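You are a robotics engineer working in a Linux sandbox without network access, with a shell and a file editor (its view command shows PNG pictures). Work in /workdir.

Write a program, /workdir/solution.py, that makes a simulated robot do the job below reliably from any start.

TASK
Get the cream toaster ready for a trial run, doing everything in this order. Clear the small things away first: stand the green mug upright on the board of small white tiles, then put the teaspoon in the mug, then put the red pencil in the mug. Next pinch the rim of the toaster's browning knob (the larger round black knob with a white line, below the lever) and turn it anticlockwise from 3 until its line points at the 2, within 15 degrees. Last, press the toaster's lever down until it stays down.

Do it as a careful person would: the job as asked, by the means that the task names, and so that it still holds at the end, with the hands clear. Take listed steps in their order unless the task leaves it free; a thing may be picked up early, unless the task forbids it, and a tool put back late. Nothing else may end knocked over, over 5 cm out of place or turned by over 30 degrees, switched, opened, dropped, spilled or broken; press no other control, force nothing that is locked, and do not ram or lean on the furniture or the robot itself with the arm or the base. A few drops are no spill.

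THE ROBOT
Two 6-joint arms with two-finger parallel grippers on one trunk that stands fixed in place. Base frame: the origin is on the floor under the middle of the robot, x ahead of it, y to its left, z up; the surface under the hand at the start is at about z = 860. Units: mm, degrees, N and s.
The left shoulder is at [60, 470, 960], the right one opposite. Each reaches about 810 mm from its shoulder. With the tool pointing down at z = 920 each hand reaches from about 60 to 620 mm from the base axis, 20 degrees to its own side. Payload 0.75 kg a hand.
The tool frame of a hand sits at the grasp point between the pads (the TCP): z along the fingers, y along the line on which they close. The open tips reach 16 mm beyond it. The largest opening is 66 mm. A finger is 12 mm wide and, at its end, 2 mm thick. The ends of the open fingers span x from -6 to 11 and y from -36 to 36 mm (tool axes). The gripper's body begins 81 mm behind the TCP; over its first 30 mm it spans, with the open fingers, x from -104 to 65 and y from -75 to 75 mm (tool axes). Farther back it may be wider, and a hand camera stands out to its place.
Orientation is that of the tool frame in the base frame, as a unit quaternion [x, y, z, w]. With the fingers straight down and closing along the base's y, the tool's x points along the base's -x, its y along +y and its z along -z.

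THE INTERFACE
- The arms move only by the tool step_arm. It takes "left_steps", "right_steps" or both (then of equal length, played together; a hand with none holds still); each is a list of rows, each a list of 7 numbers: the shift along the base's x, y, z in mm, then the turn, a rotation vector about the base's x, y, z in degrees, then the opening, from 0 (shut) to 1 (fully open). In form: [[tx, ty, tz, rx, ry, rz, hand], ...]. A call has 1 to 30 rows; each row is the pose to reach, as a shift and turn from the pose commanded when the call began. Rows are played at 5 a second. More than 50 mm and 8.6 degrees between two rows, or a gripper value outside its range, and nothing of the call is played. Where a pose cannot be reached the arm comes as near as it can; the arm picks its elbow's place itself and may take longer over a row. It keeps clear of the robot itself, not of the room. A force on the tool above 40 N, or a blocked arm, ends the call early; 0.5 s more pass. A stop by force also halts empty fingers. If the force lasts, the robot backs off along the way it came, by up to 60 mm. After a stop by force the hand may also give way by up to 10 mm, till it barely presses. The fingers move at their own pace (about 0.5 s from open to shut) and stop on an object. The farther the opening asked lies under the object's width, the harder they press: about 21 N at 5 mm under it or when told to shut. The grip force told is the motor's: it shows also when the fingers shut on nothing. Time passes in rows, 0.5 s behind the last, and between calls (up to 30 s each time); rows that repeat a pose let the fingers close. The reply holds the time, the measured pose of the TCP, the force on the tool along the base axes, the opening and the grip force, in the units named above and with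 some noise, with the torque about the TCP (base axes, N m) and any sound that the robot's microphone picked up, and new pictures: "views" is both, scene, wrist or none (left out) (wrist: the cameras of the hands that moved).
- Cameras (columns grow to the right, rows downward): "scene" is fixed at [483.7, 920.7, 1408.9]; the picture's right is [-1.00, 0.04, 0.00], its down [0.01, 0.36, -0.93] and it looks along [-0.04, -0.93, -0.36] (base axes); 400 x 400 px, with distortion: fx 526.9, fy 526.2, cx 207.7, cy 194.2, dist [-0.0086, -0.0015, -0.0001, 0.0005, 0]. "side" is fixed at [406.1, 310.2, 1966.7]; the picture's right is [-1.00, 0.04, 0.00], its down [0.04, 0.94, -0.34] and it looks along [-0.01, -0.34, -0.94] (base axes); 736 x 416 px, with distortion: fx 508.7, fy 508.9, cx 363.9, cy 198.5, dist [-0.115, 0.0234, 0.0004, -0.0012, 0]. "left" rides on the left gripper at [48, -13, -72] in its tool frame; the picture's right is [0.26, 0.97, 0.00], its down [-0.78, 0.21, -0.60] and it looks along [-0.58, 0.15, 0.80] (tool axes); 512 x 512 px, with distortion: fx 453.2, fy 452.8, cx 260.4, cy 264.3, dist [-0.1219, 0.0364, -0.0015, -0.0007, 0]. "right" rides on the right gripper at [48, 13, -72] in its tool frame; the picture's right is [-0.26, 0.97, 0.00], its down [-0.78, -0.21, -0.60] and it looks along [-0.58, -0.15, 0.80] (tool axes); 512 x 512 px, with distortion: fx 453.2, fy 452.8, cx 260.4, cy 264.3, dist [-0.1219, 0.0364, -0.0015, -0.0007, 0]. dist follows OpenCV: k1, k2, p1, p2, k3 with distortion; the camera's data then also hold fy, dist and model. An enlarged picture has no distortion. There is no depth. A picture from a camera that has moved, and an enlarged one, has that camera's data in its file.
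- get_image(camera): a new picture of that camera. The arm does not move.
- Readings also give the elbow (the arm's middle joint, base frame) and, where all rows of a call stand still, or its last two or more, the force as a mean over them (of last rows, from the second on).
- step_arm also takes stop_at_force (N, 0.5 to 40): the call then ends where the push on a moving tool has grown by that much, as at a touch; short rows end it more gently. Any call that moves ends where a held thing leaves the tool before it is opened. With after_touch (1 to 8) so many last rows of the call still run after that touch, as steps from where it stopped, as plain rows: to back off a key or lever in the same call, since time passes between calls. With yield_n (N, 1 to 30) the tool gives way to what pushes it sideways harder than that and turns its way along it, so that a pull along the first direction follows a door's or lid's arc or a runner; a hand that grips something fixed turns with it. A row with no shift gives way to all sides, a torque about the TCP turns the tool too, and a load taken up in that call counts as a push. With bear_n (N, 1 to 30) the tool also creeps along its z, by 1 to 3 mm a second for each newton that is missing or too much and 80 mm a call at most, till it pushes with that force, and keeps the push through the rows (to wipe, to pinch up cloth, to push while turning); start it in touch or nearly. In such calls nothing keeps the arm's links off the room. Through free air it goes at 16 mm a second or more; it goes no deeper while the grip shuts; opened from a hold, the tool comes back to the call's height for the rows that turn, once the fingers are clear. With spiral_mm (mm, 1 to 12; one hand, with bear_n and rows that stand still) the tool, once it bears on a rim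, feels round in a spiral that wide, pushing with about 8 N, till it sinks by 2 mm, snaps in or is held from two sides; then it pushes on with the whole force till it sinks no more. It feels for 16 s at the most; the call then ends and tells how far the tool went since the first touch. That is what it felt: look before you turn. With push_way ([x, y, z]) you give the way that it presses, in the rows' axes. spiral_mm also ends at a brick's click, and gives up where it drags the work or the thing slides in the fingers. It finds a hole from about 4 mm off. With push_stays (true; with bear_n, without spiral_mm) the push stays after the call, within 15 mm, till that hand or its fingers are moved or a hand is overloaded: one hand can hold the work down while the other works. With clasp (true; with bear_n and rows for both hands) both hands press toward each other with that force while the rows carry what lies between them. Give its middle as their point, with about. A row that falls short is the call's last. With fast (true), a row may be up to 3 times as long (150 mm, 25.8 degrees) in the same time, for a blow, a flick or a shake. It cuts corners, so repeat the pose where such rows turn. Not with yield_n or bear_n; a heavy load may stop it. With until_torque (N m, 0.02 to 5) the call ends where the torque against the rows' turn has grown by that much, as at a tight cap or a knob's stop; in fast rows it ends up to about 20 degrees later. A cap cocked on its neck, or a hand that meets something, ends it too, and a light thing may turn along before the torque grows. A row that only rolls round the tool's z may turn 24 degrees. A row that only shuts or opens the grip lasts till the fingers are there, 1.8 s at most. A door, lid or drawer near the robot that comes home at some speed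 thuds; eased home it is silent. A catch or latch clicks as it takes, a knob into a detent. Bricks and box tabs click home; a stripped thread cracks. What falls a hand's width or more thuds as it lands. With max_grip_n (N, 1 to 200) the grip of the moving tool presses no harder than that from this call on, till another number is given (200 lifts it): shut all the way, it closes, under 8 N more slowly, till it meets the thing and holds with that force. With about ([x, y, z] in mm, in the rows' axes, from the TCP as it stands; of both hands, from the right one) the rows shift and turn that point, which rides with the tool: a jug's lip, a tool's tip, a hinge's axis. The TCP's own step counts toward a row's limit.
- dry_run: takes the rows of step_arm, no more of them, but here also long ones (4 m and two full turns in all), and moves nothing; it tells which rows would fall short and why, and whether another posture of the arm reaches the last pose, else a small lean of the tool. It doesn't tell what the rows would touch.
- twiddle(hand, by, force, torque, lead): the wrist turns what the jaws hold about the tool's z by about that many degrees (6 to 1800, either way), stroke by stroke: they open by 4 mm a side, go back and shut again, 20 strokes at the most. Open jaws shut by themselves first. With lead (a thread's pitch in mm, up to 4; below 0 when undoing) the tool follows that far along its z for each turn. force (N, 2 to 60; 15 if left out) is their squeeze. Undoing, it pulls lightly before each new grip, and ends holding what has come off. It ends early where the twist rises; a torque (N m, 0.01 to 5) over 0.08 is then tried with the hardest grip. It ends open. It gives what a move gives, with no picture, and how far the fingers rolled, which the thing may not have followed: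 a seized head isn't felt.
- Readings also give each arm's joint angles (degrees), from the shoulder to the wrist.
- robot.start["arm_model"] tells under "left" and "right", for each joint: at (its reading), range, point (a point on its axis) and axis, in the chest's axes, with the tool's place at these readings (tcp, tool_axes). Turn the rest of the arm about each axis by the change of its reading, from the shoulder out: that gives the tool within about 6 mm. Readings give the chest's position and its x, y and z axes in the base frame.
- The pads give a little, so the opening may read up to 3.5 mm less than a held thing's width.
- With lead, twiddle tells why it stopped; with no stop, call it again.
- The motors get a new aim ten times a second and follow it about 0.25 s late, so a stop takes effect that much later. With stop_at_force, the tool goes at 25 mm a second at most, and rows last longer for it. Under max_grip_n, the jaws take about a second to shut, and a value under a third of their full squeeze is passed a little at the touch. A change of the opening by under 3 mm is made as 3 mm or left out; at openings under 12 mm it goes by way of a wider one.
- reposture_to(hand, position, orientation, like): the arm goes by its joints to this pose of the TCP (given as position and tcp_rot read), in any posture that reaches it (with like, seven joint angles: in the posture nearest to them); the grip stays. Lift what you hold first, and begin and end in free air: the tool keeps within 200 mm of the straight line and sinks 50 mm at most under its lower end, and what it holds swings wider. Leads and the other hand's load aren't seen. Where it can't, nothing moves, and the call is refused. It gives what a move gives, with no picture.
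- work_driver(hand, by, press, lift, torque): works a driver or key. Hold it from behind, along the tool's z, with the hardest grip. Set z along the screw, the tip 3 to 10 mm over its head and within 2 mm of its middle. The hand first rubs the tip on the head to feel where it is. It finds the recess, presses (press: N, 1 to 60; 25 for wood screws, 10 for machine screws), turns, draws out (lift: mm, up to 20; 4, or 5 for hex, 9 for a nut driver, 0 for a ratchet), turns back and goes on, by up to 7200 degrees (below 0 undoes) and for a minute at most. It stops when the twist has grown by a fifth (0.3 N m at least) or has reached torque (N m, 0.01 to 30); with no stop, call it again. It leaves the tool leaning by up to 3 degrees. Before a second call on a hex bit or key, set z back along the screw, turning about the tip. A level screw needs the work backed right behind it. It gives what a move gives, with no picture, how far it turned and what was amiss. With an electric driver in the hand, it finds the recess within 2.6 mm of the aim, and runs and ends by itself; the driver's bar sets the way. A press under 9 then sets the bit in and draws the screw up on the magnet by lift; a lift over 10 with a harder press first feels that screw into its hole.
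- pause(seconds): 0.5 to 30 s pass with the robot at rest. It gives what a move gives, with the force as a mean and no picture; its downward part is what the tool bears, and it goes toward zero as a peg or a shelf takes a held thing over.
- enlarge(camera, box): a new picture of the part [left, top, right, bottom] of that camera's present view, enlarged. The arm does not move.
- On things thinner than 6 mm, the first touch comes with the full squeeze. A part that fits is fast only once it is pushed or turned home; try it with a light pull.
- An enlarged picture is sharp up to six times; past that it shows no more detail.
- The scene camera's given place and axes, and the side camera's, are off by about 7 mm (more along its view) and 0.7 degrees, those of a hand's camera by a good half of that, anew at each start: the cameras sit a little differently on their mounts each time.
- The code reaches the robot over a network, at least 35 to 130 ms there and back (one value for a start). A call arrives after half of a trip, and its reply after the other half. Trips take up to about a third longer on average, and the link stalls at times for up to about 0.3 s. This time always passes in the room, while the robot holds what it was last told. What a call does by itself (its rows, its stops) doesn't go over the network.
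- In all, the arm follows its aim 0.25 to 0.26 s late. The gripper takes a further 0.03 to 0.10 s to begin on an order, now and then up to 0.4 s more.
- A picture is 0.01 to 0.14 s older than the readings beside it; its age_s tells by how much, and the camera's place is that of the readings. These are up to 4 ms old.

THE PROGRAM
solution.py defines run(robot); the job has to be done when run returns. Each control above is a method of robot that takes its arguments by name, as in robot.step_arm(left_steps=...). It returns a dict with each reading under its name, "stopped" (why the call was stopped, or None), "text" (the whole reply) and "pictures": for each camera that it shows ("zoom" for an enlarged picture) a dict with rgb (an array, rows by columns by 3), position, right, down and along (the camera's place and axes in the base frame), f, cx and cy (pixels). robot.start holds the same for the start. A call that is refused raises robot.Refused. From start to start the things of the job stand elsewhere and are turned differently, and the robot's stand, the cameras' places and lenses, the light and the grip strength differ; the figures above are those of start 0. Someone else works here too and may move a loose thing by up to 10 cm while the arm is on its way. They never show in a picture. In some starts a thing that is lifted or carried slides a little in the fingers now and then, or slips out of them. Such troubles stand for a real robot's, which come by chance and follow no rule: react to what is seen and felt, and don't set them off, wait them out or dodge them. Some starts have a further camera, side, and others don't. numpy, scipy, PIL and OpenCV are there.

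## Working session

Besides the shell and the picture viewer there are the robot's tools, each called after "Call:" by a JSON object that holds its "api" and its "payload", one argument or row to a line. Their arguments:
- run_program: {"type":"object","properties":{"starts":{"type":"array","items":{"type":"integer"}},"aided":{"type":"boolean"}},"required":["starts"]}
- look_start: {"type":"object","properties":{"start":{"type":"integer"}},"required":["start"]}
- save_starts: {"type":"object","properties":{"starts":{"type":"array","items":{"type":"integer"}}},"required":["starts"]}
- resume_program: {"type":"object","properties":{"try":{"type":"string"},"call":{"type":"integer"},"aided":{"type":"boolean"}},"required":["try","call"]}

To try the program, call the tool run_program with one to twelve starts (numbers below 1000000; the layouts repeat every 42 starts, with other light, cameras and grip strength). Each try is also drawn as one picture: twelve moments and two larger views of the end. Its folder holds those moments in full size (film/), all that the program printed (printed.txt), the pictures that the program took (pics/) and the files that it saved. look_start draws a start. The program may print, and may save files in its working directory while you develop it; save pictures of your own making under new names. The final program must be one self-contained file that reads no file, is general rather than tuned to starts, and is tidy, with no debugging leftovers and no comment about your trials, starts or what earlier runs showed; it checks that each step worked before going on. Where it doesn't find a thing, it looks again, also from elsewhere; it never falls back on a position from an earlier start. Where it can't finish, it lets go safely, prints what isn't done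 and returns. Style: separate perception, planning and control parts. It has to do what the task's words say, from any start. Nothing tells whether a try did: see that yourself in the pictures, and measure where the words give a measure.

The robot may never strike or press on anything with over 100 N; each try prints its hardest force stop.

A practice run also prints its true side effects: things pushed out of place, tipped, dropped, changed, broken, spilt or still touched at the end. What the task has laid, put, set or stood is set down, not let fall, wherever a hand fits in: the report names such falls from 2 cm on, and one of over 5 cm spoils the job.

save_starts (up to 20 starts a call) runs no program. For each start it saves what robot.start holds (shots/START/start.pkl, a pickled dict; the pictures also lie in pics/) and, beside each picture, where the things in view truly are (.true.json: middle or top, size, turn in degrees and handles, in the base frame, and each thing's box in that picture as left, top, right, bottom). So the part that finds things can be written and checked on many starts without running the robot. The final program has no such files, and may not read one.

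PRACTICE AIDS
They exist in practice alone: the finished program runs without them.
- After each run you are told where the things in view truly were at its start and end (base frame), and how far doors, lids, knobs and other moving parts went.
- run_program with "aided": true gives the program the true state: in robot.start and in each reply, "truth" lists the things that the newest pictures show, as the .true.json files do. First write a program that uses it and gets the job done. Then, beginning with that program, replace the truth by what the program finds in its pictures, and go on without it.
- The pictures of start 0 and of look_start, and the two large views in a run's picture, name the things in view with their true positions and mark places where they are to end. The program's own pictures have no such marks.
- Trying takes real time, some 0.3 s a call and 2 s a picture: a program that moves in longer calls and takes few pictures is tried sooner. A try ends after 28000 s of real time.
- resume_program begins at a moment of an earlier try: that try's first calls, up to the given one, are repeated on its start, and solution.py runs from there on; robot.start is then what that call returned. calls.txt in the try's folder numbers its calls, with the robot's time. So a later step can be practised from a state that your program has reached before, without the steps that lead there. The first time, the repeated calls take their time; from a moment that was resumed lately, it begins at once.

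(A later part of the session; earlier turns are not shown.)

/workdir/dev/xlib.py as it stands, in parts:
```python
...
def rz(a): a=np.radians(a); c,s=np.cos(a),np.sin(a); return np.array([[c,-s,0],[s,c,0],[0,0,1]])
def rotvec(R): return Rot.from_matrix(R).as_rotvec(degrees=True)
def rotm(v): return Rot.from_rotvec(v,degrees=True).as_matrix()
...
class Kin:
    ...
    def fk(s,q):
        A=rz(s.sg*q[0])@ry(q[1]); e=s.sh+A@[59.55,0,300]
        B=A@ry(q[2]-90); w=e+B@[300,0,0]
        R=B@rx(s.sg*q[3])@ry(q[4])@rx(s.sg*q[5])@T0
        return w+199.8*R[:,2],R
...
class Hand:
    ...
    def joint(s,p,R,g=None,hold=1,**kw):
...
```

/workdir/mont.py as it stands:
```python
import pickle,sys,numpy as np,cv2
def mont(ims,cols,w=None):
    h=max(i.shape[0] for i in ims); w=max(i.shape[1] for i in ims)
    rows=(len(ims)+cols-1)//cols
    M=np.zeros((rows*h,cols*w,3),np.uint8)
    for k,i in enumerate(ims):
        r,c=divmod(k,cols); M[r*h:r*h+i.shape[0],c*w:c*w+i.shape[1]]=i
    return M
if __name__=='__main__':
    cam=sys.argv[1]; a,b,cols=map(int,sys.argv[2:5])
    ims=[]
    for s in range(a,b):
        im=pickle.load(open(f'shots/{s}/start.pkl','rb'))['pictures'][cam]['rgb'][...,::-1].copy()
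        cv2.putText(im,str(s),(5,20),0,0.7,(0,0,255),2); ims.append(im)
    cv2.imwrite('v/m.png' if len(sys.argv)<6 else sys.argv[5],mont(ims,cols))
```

View /workdir/runs/003_start0/film.png

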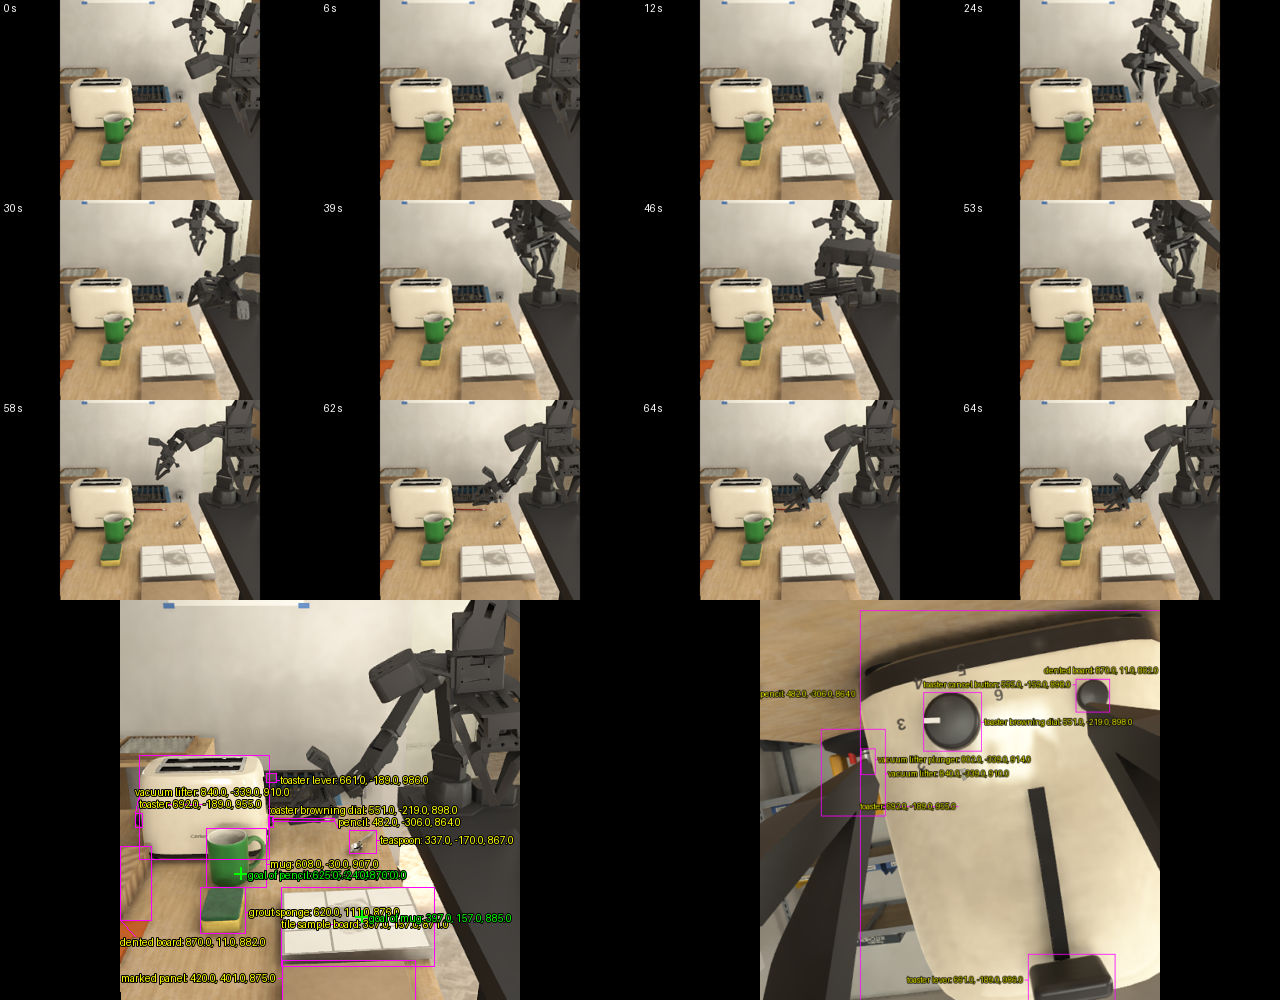

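```bash
cd /workdir; python3 - <<'E'
import pickle,cv2,numpy as np
from mont import mont
st,log=pickle.load(open('runs/003_start0/log.pkl','rb'))
for i in (9,11,12,13): 
    print(i,[l for l in log[i]['text'].split('\n') if not l.startswith(('right_','chest','left_'))], [k for k in log[i] if k not in log[0]])
print([ (t['name'],t.get('size'),t['centre']) for t in log[22]['truth']] if isinstance(log[22]['truth'],list) else log[22]['truth'])
ims=[r['pictures']['left']['rgb'][...,::-1] for r in log if 'left' in r['pictures']]
cv2.imwrite('v/a.png',mont(ims[:16],4))
ims=[r['pictures']['right']['rgb'][...,::-1] for r in log if 'right' in r['pictures']]+[r['pictures']['zoom']['rgb'][...,::-1] for r in log if 'zoom' in r['pictures']]
cv2.imwrite('v/b.png',mont(ims,4))
for r in log[-3:]: print({a:(b if a!='rgb' else b.shape) for a,b in r['pictures']['zoom'].items()}, r.keys())
E
```

```text
9 ['time: 24.4', "left joints allow a turn about the tool's z of: [270.0, -70.0]"] []
11 ['time: 30.0', "left joints allow a turn about the tool's z of: [340.0, -10.0]"] []
12 ['time: 33.2', "left hand out of reach, approached as far as the arm can: row 13 (row 13: the arm can't take that pose from this posture; short by 18.0 mm and 3.0 degrees)", "left joints allow a turn about the tool's z of: [330.0, -110.0]"] ['left hand out of reach, approached as far as the arm can']
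13 ['time: 39.2', 'left hand out of reach, approached as far as the arm can: row 25 (row 25: joint 5 at its end (1 is at the shoulder); short by 19.0 mm and 6.0 degrees)', "left joints allow a turn about the tool's z of: [190.0, -160.0]"] ['left hand out of reach, approached as far as the arm can']
[('mug', [116.0, 78.0, 95.0], [608.0, -30.0, 907.0]), ('tile sample board', [240.0, 180.0, 22.0], [397.0, 157.0, 871.0]), ('teaspoon', [140.0, 29.0, 14.0], [337.0, -170.0, 867.0]), ('pencil', [172.0, 8.0, 8.0], [482.0, -306.0, 864.0]), ('toaster browning dial', None, [551.0, -219.0, 898.0]), ('toaster lever', None, [661.0, -189.0, 986.0]), ('toaster cancel button', None, [555.0, -159.0, 898.0]), ('toaster', [170.0, 270.0, 190.0], [692.0, -189.0, 955.0]), ('vacuum lifter plunger', None, [802.0, -339.0, 914.0]), ('grout sponge', None, [620.0, 111.0, 876.0]), ('vacuum lifter', [130.0, 124.0, 100.0], [840.0, -339.0, 910.0]), ('marked panel', [240.0, 180.0, 30.0], [420.0, 401.0, 875.0]), ('dented board', [200.0, 140.0, 45.0], [870.0, 11.0, 882.0])]
{'position': array([ 415.4, -210.8,  915.6]), 'right': array([0.1182, 0.9687, 0.2181]), 'down': array([-0.1212, -0.2039,  0.9714]), 'along': array([ 0.9856, -0.1412,  0.0932]), 'f': 896.2, 'cx': 225.1, 'cy': 440.0, 'age_s': 0.134, 'rgb': (512, 512, 3)} dict_keys(['stopped', 'text', '1.98 times; it has an f, cx and cy of its own', 'truth', 'pictures'])
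{'position': array([ 483.7,  920.7, 1408.9]), 'right': array([-0.9993,  0.0379,  0.    ]), 'down': array([ 0.0138,  0.3627, -0.9318]), 'along': array([-0.0353, -0.9311, -0.3629]), 'f': 1315.0, 'cx': 219.2, 'cy': 185.3, 'age_s': 0.128, 'rgb': (400, 400, 3)} dict_keys(['stopped', 'text', '2.50 times; it has an f, cx and cy of its own', 'truth', 'pictures'])
{'position': array([ 406.1,  310.2, 1966.7]), 'right': array([-0.9991,  0.0422,  0.    ]), 'down': array([ 0.0396,  0.9378, -0.3449]), 'along': array([-0.0145, -0.3446, -0.9386]), 'f': 1045.7, 'cx': 396.9, 'cy': 288.6, 'age_s': 0.131, 'rgb': (416, 736, 3)} dict_keys(['stopped', 'text', '2.06 times; it has an f, cx and cy of its own', 'truth', 'pictures'])
```

View /workdir/v/a.png

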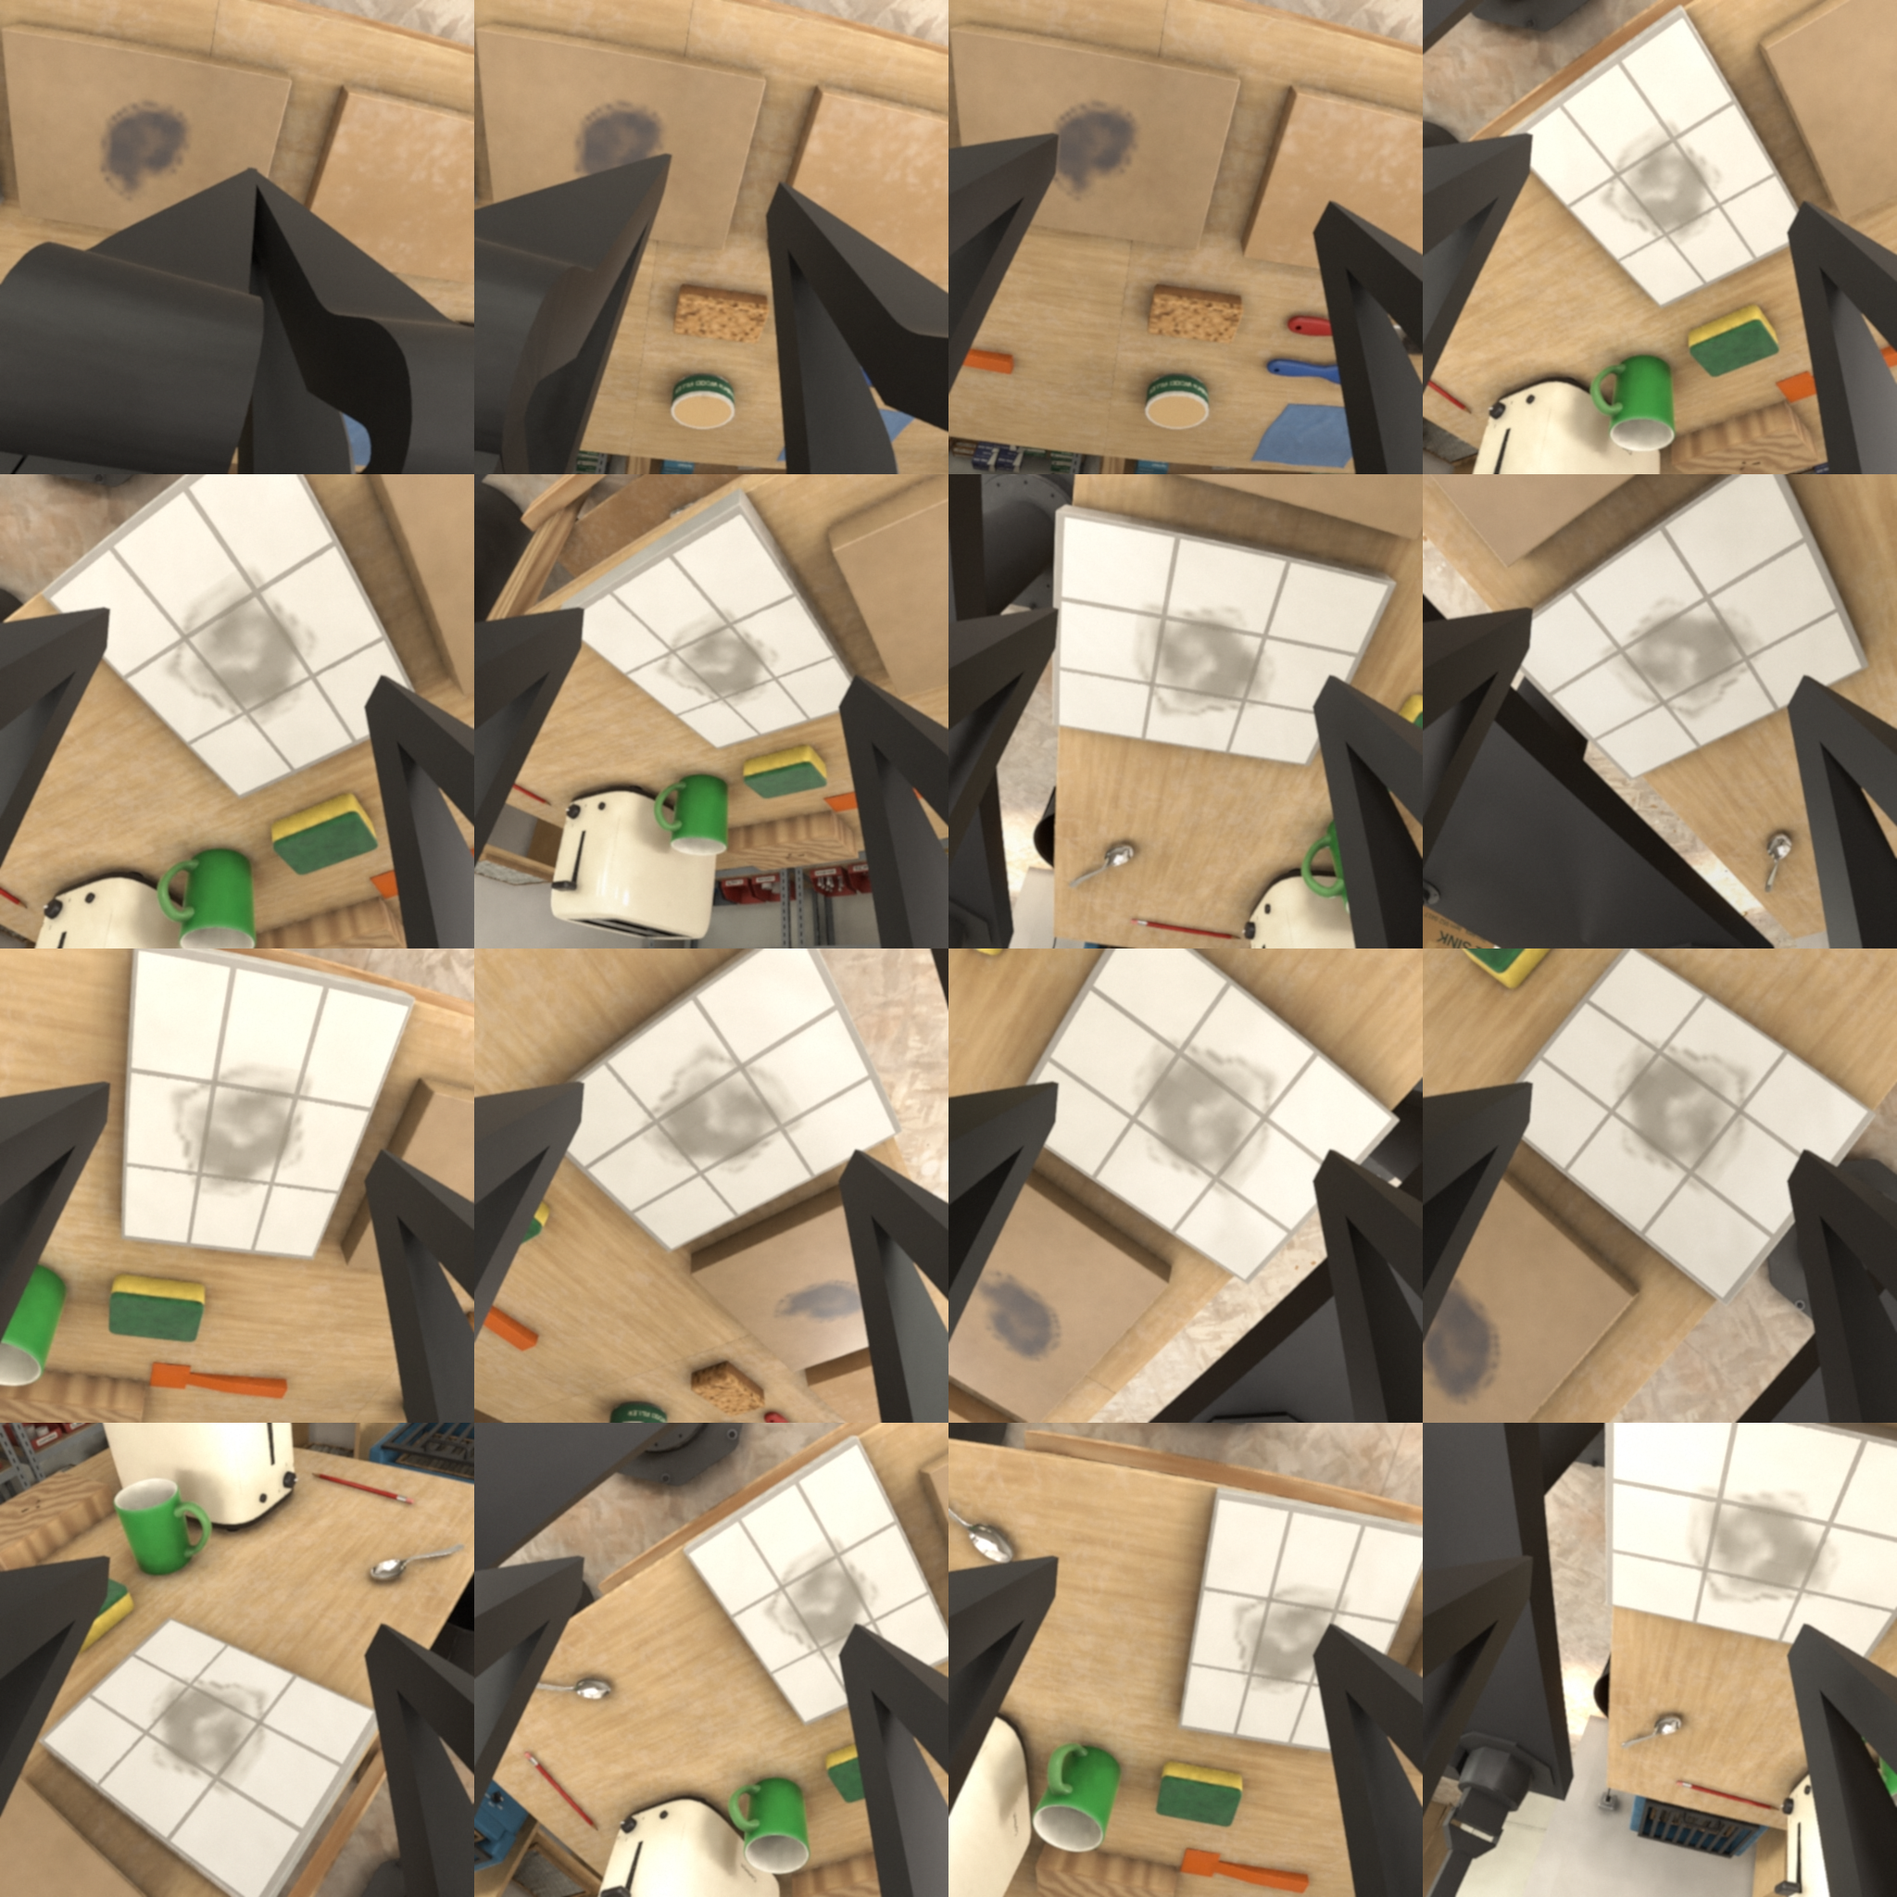

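View /workdir/v/b.png

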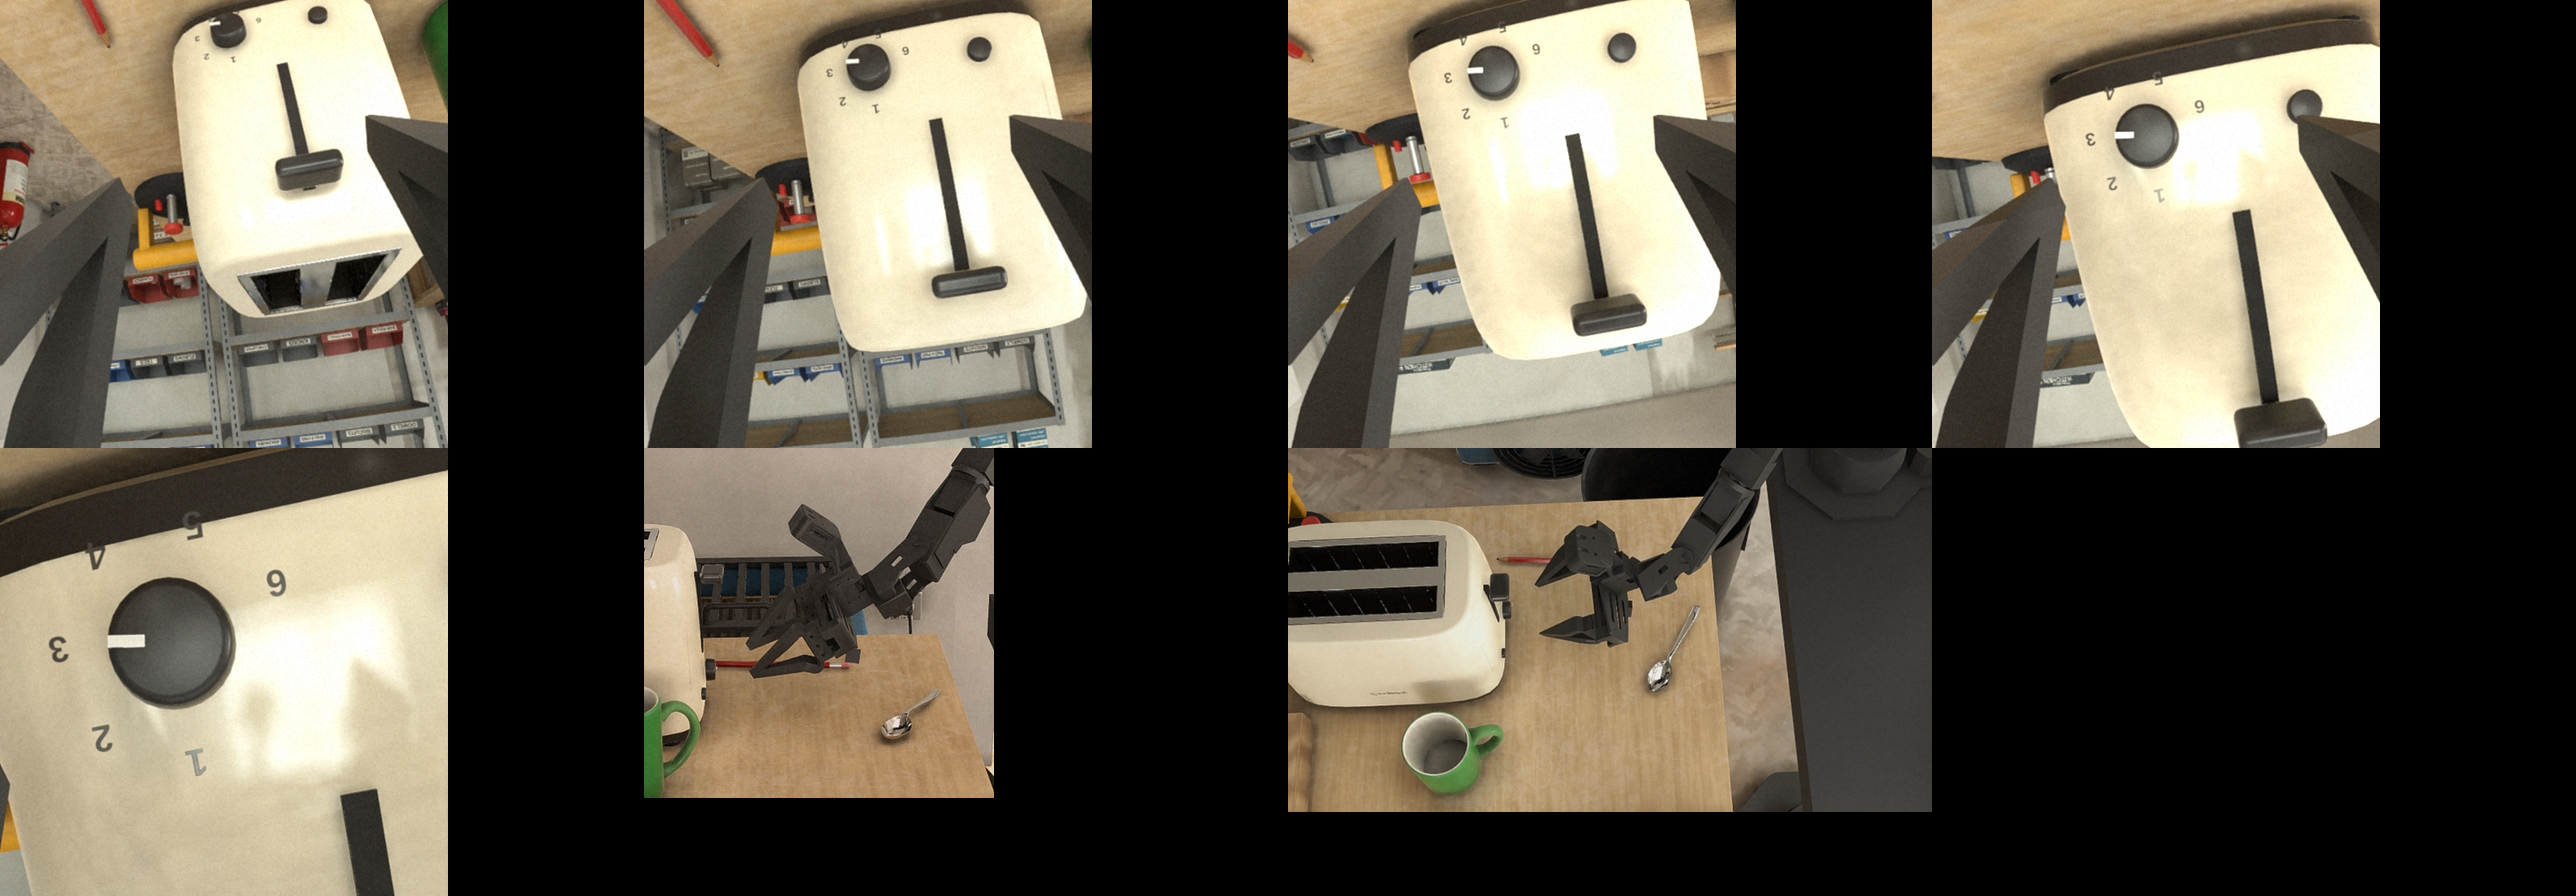

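```bash
cd /workdir; cat > dev/vlib.py <<'E'
import numpy as np, cv2, pickle, copy
from scipy.optimize import least_squares
from scipy import ndimage as ndi
from xlib import *
class View:
    def __init__(s,p):
        s.rgb=p['rgb']; s.t=np.array(p['position'],float)
        R=np.c_[p['right'],p['down'],p['along']]; u,_,v=np.linalg.svd(R); s.R=u@v
        s.f=np.array([p['f'],p.get('fy',p['f'])]); s.c=np.array([p['cx'],p['cy']]); s.dist=np.array(p.get('dist',np.zeros(5)),float)
    def moved(s,v,about=None):
        o=copy.copy(s); D=rotm(v[:3]); a=s.t if about is None else about
        o.R=D@s.R; o.t=D@(s.t-a)+a+v[3:6]; return o
    def proj(s,X):
        c=(np.asarray(X,float)-s.t)@s.R; z=np.maximum(c[...,2],1e-3)
        x,y=c[...,0]/z,c[...,1]/z
        k1,k2,p1,p2,k3=s.dist; r2=np.minimum(x*x+y*y,2); g=1+k1*r2+k2*r2*r2
        return np.stack([x*g+2*p1*x*y+p2*(r2+2*x*x),y*g+p1*(r2+2*y*y)+2*p2*x*y],-1)*s.f+s.c
    def rays(s,uv):
        uv=np.asarray(uv,float); n=cv2.undistortPoints(((uv-s.c)/s.f).reshape(-1,1,2),np.eye(3),s.dist).reshape(uv.shape)
        d=np.concatenate([n,np.ones(n.shape[:-1]+(1,))],-1)@s.R.T
        return d/np.linalg.norm(d,axis=-1,keepdims=True)
    def plane(s,uv,z):
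        d=s.rays(uv); return s.t+d*((z-s.t[2])/d[...,2])[...,None]
def sample(img,uv):
    sh=uv.shape[:-1]; m=uv.reshape(-1,2)
    return ndi.map_coordinates(img,[m[:,1],m[:,0]],order=1,cval=np.nan).reshape(sh)
def board_pts(g=3.0,o=1.5,px=40,py=30):
    P=[];N=[]
    xs=[(-120+o,-px-g/2),(-px+g/2,px-g/2),(px+g/2,120-o)]; ys=[(-90+o,-py-g/2),(-py+g/2,py-g/2),(py+g/2,90-o)]
    for x0,x1 in xs:
        for y0,y1 in ys:
            for f in np.linspace(.12,.88,8):
                x=x0+(x1-x0)*f;y=y0+(y1-y0)*f
                P+=[(x,y0,0),(x,y1,0),(x0,y,0),(x1,y,0)]; N+=[(0,-1,0),(0,1,0),(-1,0,0),(1,0,0)]
    return np.array(P,float),np.array(N,float)
def fit_board(v,c,yaw,ranges=(45,30,18,10,5,3,3),full=False):
    g=cv2.GaussianBlur(v.rgb[...,2].astype(np.float32),(0,0),0.7)
    Rb=rz(yaw); P0,N0=board_pts(); P=P0@Rb.T+c; N=N0@Rb.T
    x=np.zeros(6)
    white=np.nanpercentile(sample(g,v.proj((P0*0.8)@Rb.T+c)),80)
    for rg in ranges:
        w=v.moved(x,c); a=w.proj(P); b=w.proj(P+np.cross(N,[0,0,1])); n=(b-a)[:,::-1]*[1,-1]; n/=np.linalg.norm(n,axis=1,keepdims=True)
        n*=np.sign(((w.proj(P+N)-a)*n).sum(1))[:,None]
        s=np.arange(-rg,rg+.01,.25); pr=sample(g,a[:,None]+n[:,None]*s[None,:,None])
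        d=(pr[:,:-6]-pr[:,6:]); d[~(pr[:,6:]>0.35*white)]=0; d[~(pr[:,:-6]>0.7*white)]=0; d=np.nan_to_num(d); ss=s[3:-3]
        k=np.argmax(np.minimum(d,25 if rg>5 else 999)*np.exp(-(ss/rg)**2*(1 if rg>5 else 0)),1); ok=d[np.arange(len(k)),k]>8
        e=a+n*ss[k][:,None]
        o=least_squares(lambda x:np.r_[((v.moved(x,c).proj(P[ok])-e[ok])*n[ok]).sum(1),x[:3]*rg/10,x[3:]*rg/40],x,loss='cauchy',f_scale=max(rg/6,.5)); x=o.x
    r=o.fun[:-6]
    if full: return x,P0[ok],N0[ok],e[ok],n[ok]
    return v.moved(x,c),ok.mean(),np.median(np.abs(r))
E
cat > dev/a1.py <<'E'
import sys; sys.path.insert(0,'dev')
from vlib import *
st,log=pickle.load(open('runs/003_start0/log.pkl','rb'))
c=np.array([397,157,882.])
for r in log[3:19]:
    if 'left' not in r['pictures']: continue
    v=View(r['pictures']['left']); w,ok,res=fit_board(v,c,-178)
    p=np.array(r['left_position']);R=Rot.from_quat(r['left_tcp_rot']).as_matrix()
    D=w.R@v.R.T; pt=D@(p-v.t)+w.t
    print('%.2f %.2f'%(ok,res),'q',np.delete(r['left_joint angles'],2),'rot',rotvec(D),'tool',R.T@rotvec(D),'dcam',w.t-v.t,'dtcp',pt-p,'tool',R.T@(pt-p), R.T@(v.t-p))
    x,P,N,e,n=fit_board(v,c,-178,full=True)
    E=(v.moved(x,c).plane(e,882)-c)@rz(-178)
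    if res<.5:
        o=[]
        for ax in(0,1):
            m=N[:,ax]!=0
            o+=[np.median(E[m&(P[:,ax]==u),ax]) for u in np.unique(P[m,ax])]
        print('      ',np.array(o))
E
python3 dev/a1.py
```

```text
0.92 0.49 q [ 48.4  -2.3  76.4   0.  106.3   5.4] rot [ 1.4 -1.1 -3.2] tool [-1.8  0.2  3.2] dcam [-11.6  -1.5   4.8] dtcp [-11.5  -2.1   5.1] tool [ 7.  -9.4 -5.1] [ 49.1 -13.3 -73.3]
       [-118.5  -41.8  -37.7   38.1   42.1  117.2  -88.7  -32.2  -28.3   28.    31.9   89. ]
0.81 0.49 q [46.8  2.2 84.   0.  93.4  3.8] rot [ 1.4 -1.1 -3.3] tool [-1.7  0.2  3.3] dcam [-8.  -0.2  3. ] dtcp [-8.1 -1.   3.3] tool [ 5.2 -6.2 -3.3] [ 49.3 -13.  -73.3]
       [-118.4  -41.8  -38.    37.7   41.7  117.4  -88.6  -32.   -28.2   28.2   31.9   88.9]
0.90 0.28 q [ 53.6 -31.3 116.3  -3.7  76.4  10.8] rot [ 2.2 -1.5 -2.9] tool [-1.5  0.4  3.6] dcam [-10.7   1.8   3.5] dtcp [-11.2   0.8   3.7] tool [ 7.  -7.1 -6.3] [ 48.8 -13.2 -73.8]
       [-118.6  -41.8  -37.2   38.5   42.7  118.3  -88.5  -32.   -28.3   28.2   32.    88.8]
0.92 0.50 q [ 34.8   3.3  78.3   0.4  98.9 -53.2] rot [ 2.1  0.1 -3.4] tool [0.1 2.1 3.4] dcam [-0.8 -1.9 13.5] dtcp [-3.8 -0.  11.8] tool [  0.1  -3.9 -11.8] [ 48.5 -13.6 -73.3]
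       [-118.2  -41.7  -37.7   38.1   42.   118.   -88.7  -31.7  -28.    28.5   32.1   88.5]
0.92 0.53 q [  29.8   19.6   55.6    0.4  105.7 -103.2] rot [ 2.   1.5 -4. ] tool [2.5 0.4 4. ] dcam [13.2 -4.6 11.5] dtcp [ 8.3 -0.3 10.8] tool [  5.3   6.1 -10.9] [ 48.  -13.7 -73.3]
0.95 0.68 q [ 55.6  14.7  65.   -0.3 102.2  57.2] rot [ 0.2 -0.8 -3.8] tool [-0.2 -1.   3.8] dcam [-9.8  3.7  3.6] dtcp [-7.7  0.7  4.4] tool [ 7.7  1.  -4.2] [ 48.9 -12.8 -73.3]
0.89 0.56 q [ 54.9  40.4  19.7  -0.5 120.8 101.3] rot [-1.6 -0.8 -4.1] tool [1.7 0.6 4.1] dcam [-10.5   8.6  11.9] dtcp [-6.4  4.7 11.1] tool [  0.9   8.  -11. ] [ 49.  -12.  -73.5]
0.86 0.78 q [ 44.6  15.   62.6  -0.7  85.4 161.1] rot [ 0.   1.3 -3.1] tool [-1.9 -0.2  2.7] dcam [11.1  4.3  6.7] dtcp [10.4  5.1  7. ] tool [  1.8 -12.3  -5.5] [ 47.9 -12.2 -73.3]
0.89 0.57 q [ 45.1 -21.4 113.2  -2.2  45.8 163.1] rot [ 3.8 -2.7 -2.2] tool [ 1.6 -1.3  4.7] dcam [-9.8 -9.4  6. ] dtcp [-5.8 -4.1  6.6] tool [ 5.5  5.3 -5.8] [ 48.5 -12.6 -73.5]
0.95 0.47 q [ 47.8 -43.7 146.1  76.9   2.4  84.7] rot [ 3.7 -3.8 -1. ] tool [ 0.1 -0.4  5.4] dcam [-14.   -9.7   8.5] dtcp [-10.3  -6.2   8.7] tool [11.3  8.8 -3.7] [ 49.2 -12.5 -73.2]
       [-118.7  -41.5  -37.7   38.4   42.3  117.7  -88.8  -32.   -28.2   28.3   32.    89. ]
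0.83 0.51 q [ 53.   15.8  42.1  10.2 125.4  14.6] rot [ 0.2 -1.7 -3.4] tool [-1.6 -0.6  3.4] dcam [-13.5   0.8   2.5] dtcp [-12.8  -0.8   3.4] tool [ 8.9 -9.8 -1.3] [ 49.3 -13.4 -73.4]
0.82 0.50 q [ 58.4  26.3  34.5   8.6 115.9  61. ] rot [-0.4 -1.6 -3.8] tool [ 0.  -1.2  4. ] dcam [-12.1   5.3   5.1] dtcp [-9.9  1.8  6.3] tool [10.4  0.9 -5.6] [ 49.2 -12.6 -73.3]
       [-118.4  -41.8  -37.7   38.4   42.2  117.5  -90.6  -32.5  -28.5   28.    31.9   88.9]
0.79 0.52 q [ 26.5   1.4  83.   17.2  97.3 -63.8] rot [ 1.3 -0.7 -3.4] tool [0.2 1.9 3.2] dcam [-0.3  0.4 13.8] dtcp [-3.4  1.9 12.2] tool [ -1.3  -5.3 -11.6] [ 48.3 -13.4 -73.4]
0.83 0.49 q [ 76.5  15.7  62.3 -14.7  94.2  81.7] rot [ 1.3 -1.3 -3.5] tool [-0.1 -1.1  3.8] dcam [-11.2   2.1   0.8] dtcp [-9.1 -0.6  2.6] tool [ 8.1  0.2 -4.9] [ 48.6 -12.6 -73.5]
       [-118.6  -41.8  -37.2   38.7   42.6  118.   -89.4  -32.2  -28.2   28.1   32.    88.7]
0.84 0.50 q [ 53.2  15.9  42.4   9.8 125.   14.4] rot [ 0.1 -1.6 -3.6] tool [-1.5 -0.6  3.6] dcam [-12.5   2.8   3.4] dtcp [-12.1   0.8   4.3] tool [ 9.6 -8.3 -2.4] [ 49.  -13.4 -73.1]
       [-118.5  -41.7  -37.7   38.2   41.9  117.   -88.8  -32.1  -28.3   28.1   32.    90.1]
```

```bash
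cd /workdir; cat > dev/x2.py <<'E'
def run(robot):
    log=[]
    T={t['name']:t for t in robot.start['truth']}
    B=np.array(T['tile sample board']['centre'],float)+[0,0,11]
    H={s:Hand(robot,s,log) for s in('left','right')}
    rng=np.random.default_rng(int(B[0]+B[1]))
    park=np.array([-15,-25,85,0,100,0.])
    for h in H.values(): h.joint(*h.kin.fk(park),views='none')
    for side,h in H.items():
        s=h.kin.sg; qs=[]
        for k in range(200000):
            q=rng.uniform([-20,-50,15,-100,25,-165],[85,50,140,100,120,165])
            p,R=h.kin.fk(q); c=p+R@[48,13*s,-72]; al=R@np.array([-0.45,-0.12*s,0.885])
            d=B-c; n=np.linalg.norm(d)
            if 230<n<480 and d@al/n>0.985 and p[2]>1030 and -d[2]/n>0.5 and 230<p[0]<470 and (p-199*R[:,2])[2]>1080: qs.append(q)
            if len(qs)>=22: break
        q=park
        while qs:
            i=int(np.argmin([np.abs((a-q)*[2,2,2,1,1,.5]).max() for a in qs])); q=qs.pop(i)
            r=h.joint(*h.kin.fk(q),views='wrist',hold=3); r['qc']=q
            if any('out of reach' in k for k in r):
                print('SHORT',r['text'].split('\n')[1:3]); r['short']=1
                robot.reposture_to(hand=side,position=list(h.cp),orientation=list(Rot.from_matrix(h.cR).as_quat()))
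        h.joint(*h.kin.fk(park),views='none')
    pickle.dump((robot.start,log),open('log.pkl','wb'))
E
cat dev/xlib.py dev/x2.py > solution.py
```

```text
(no output)
```

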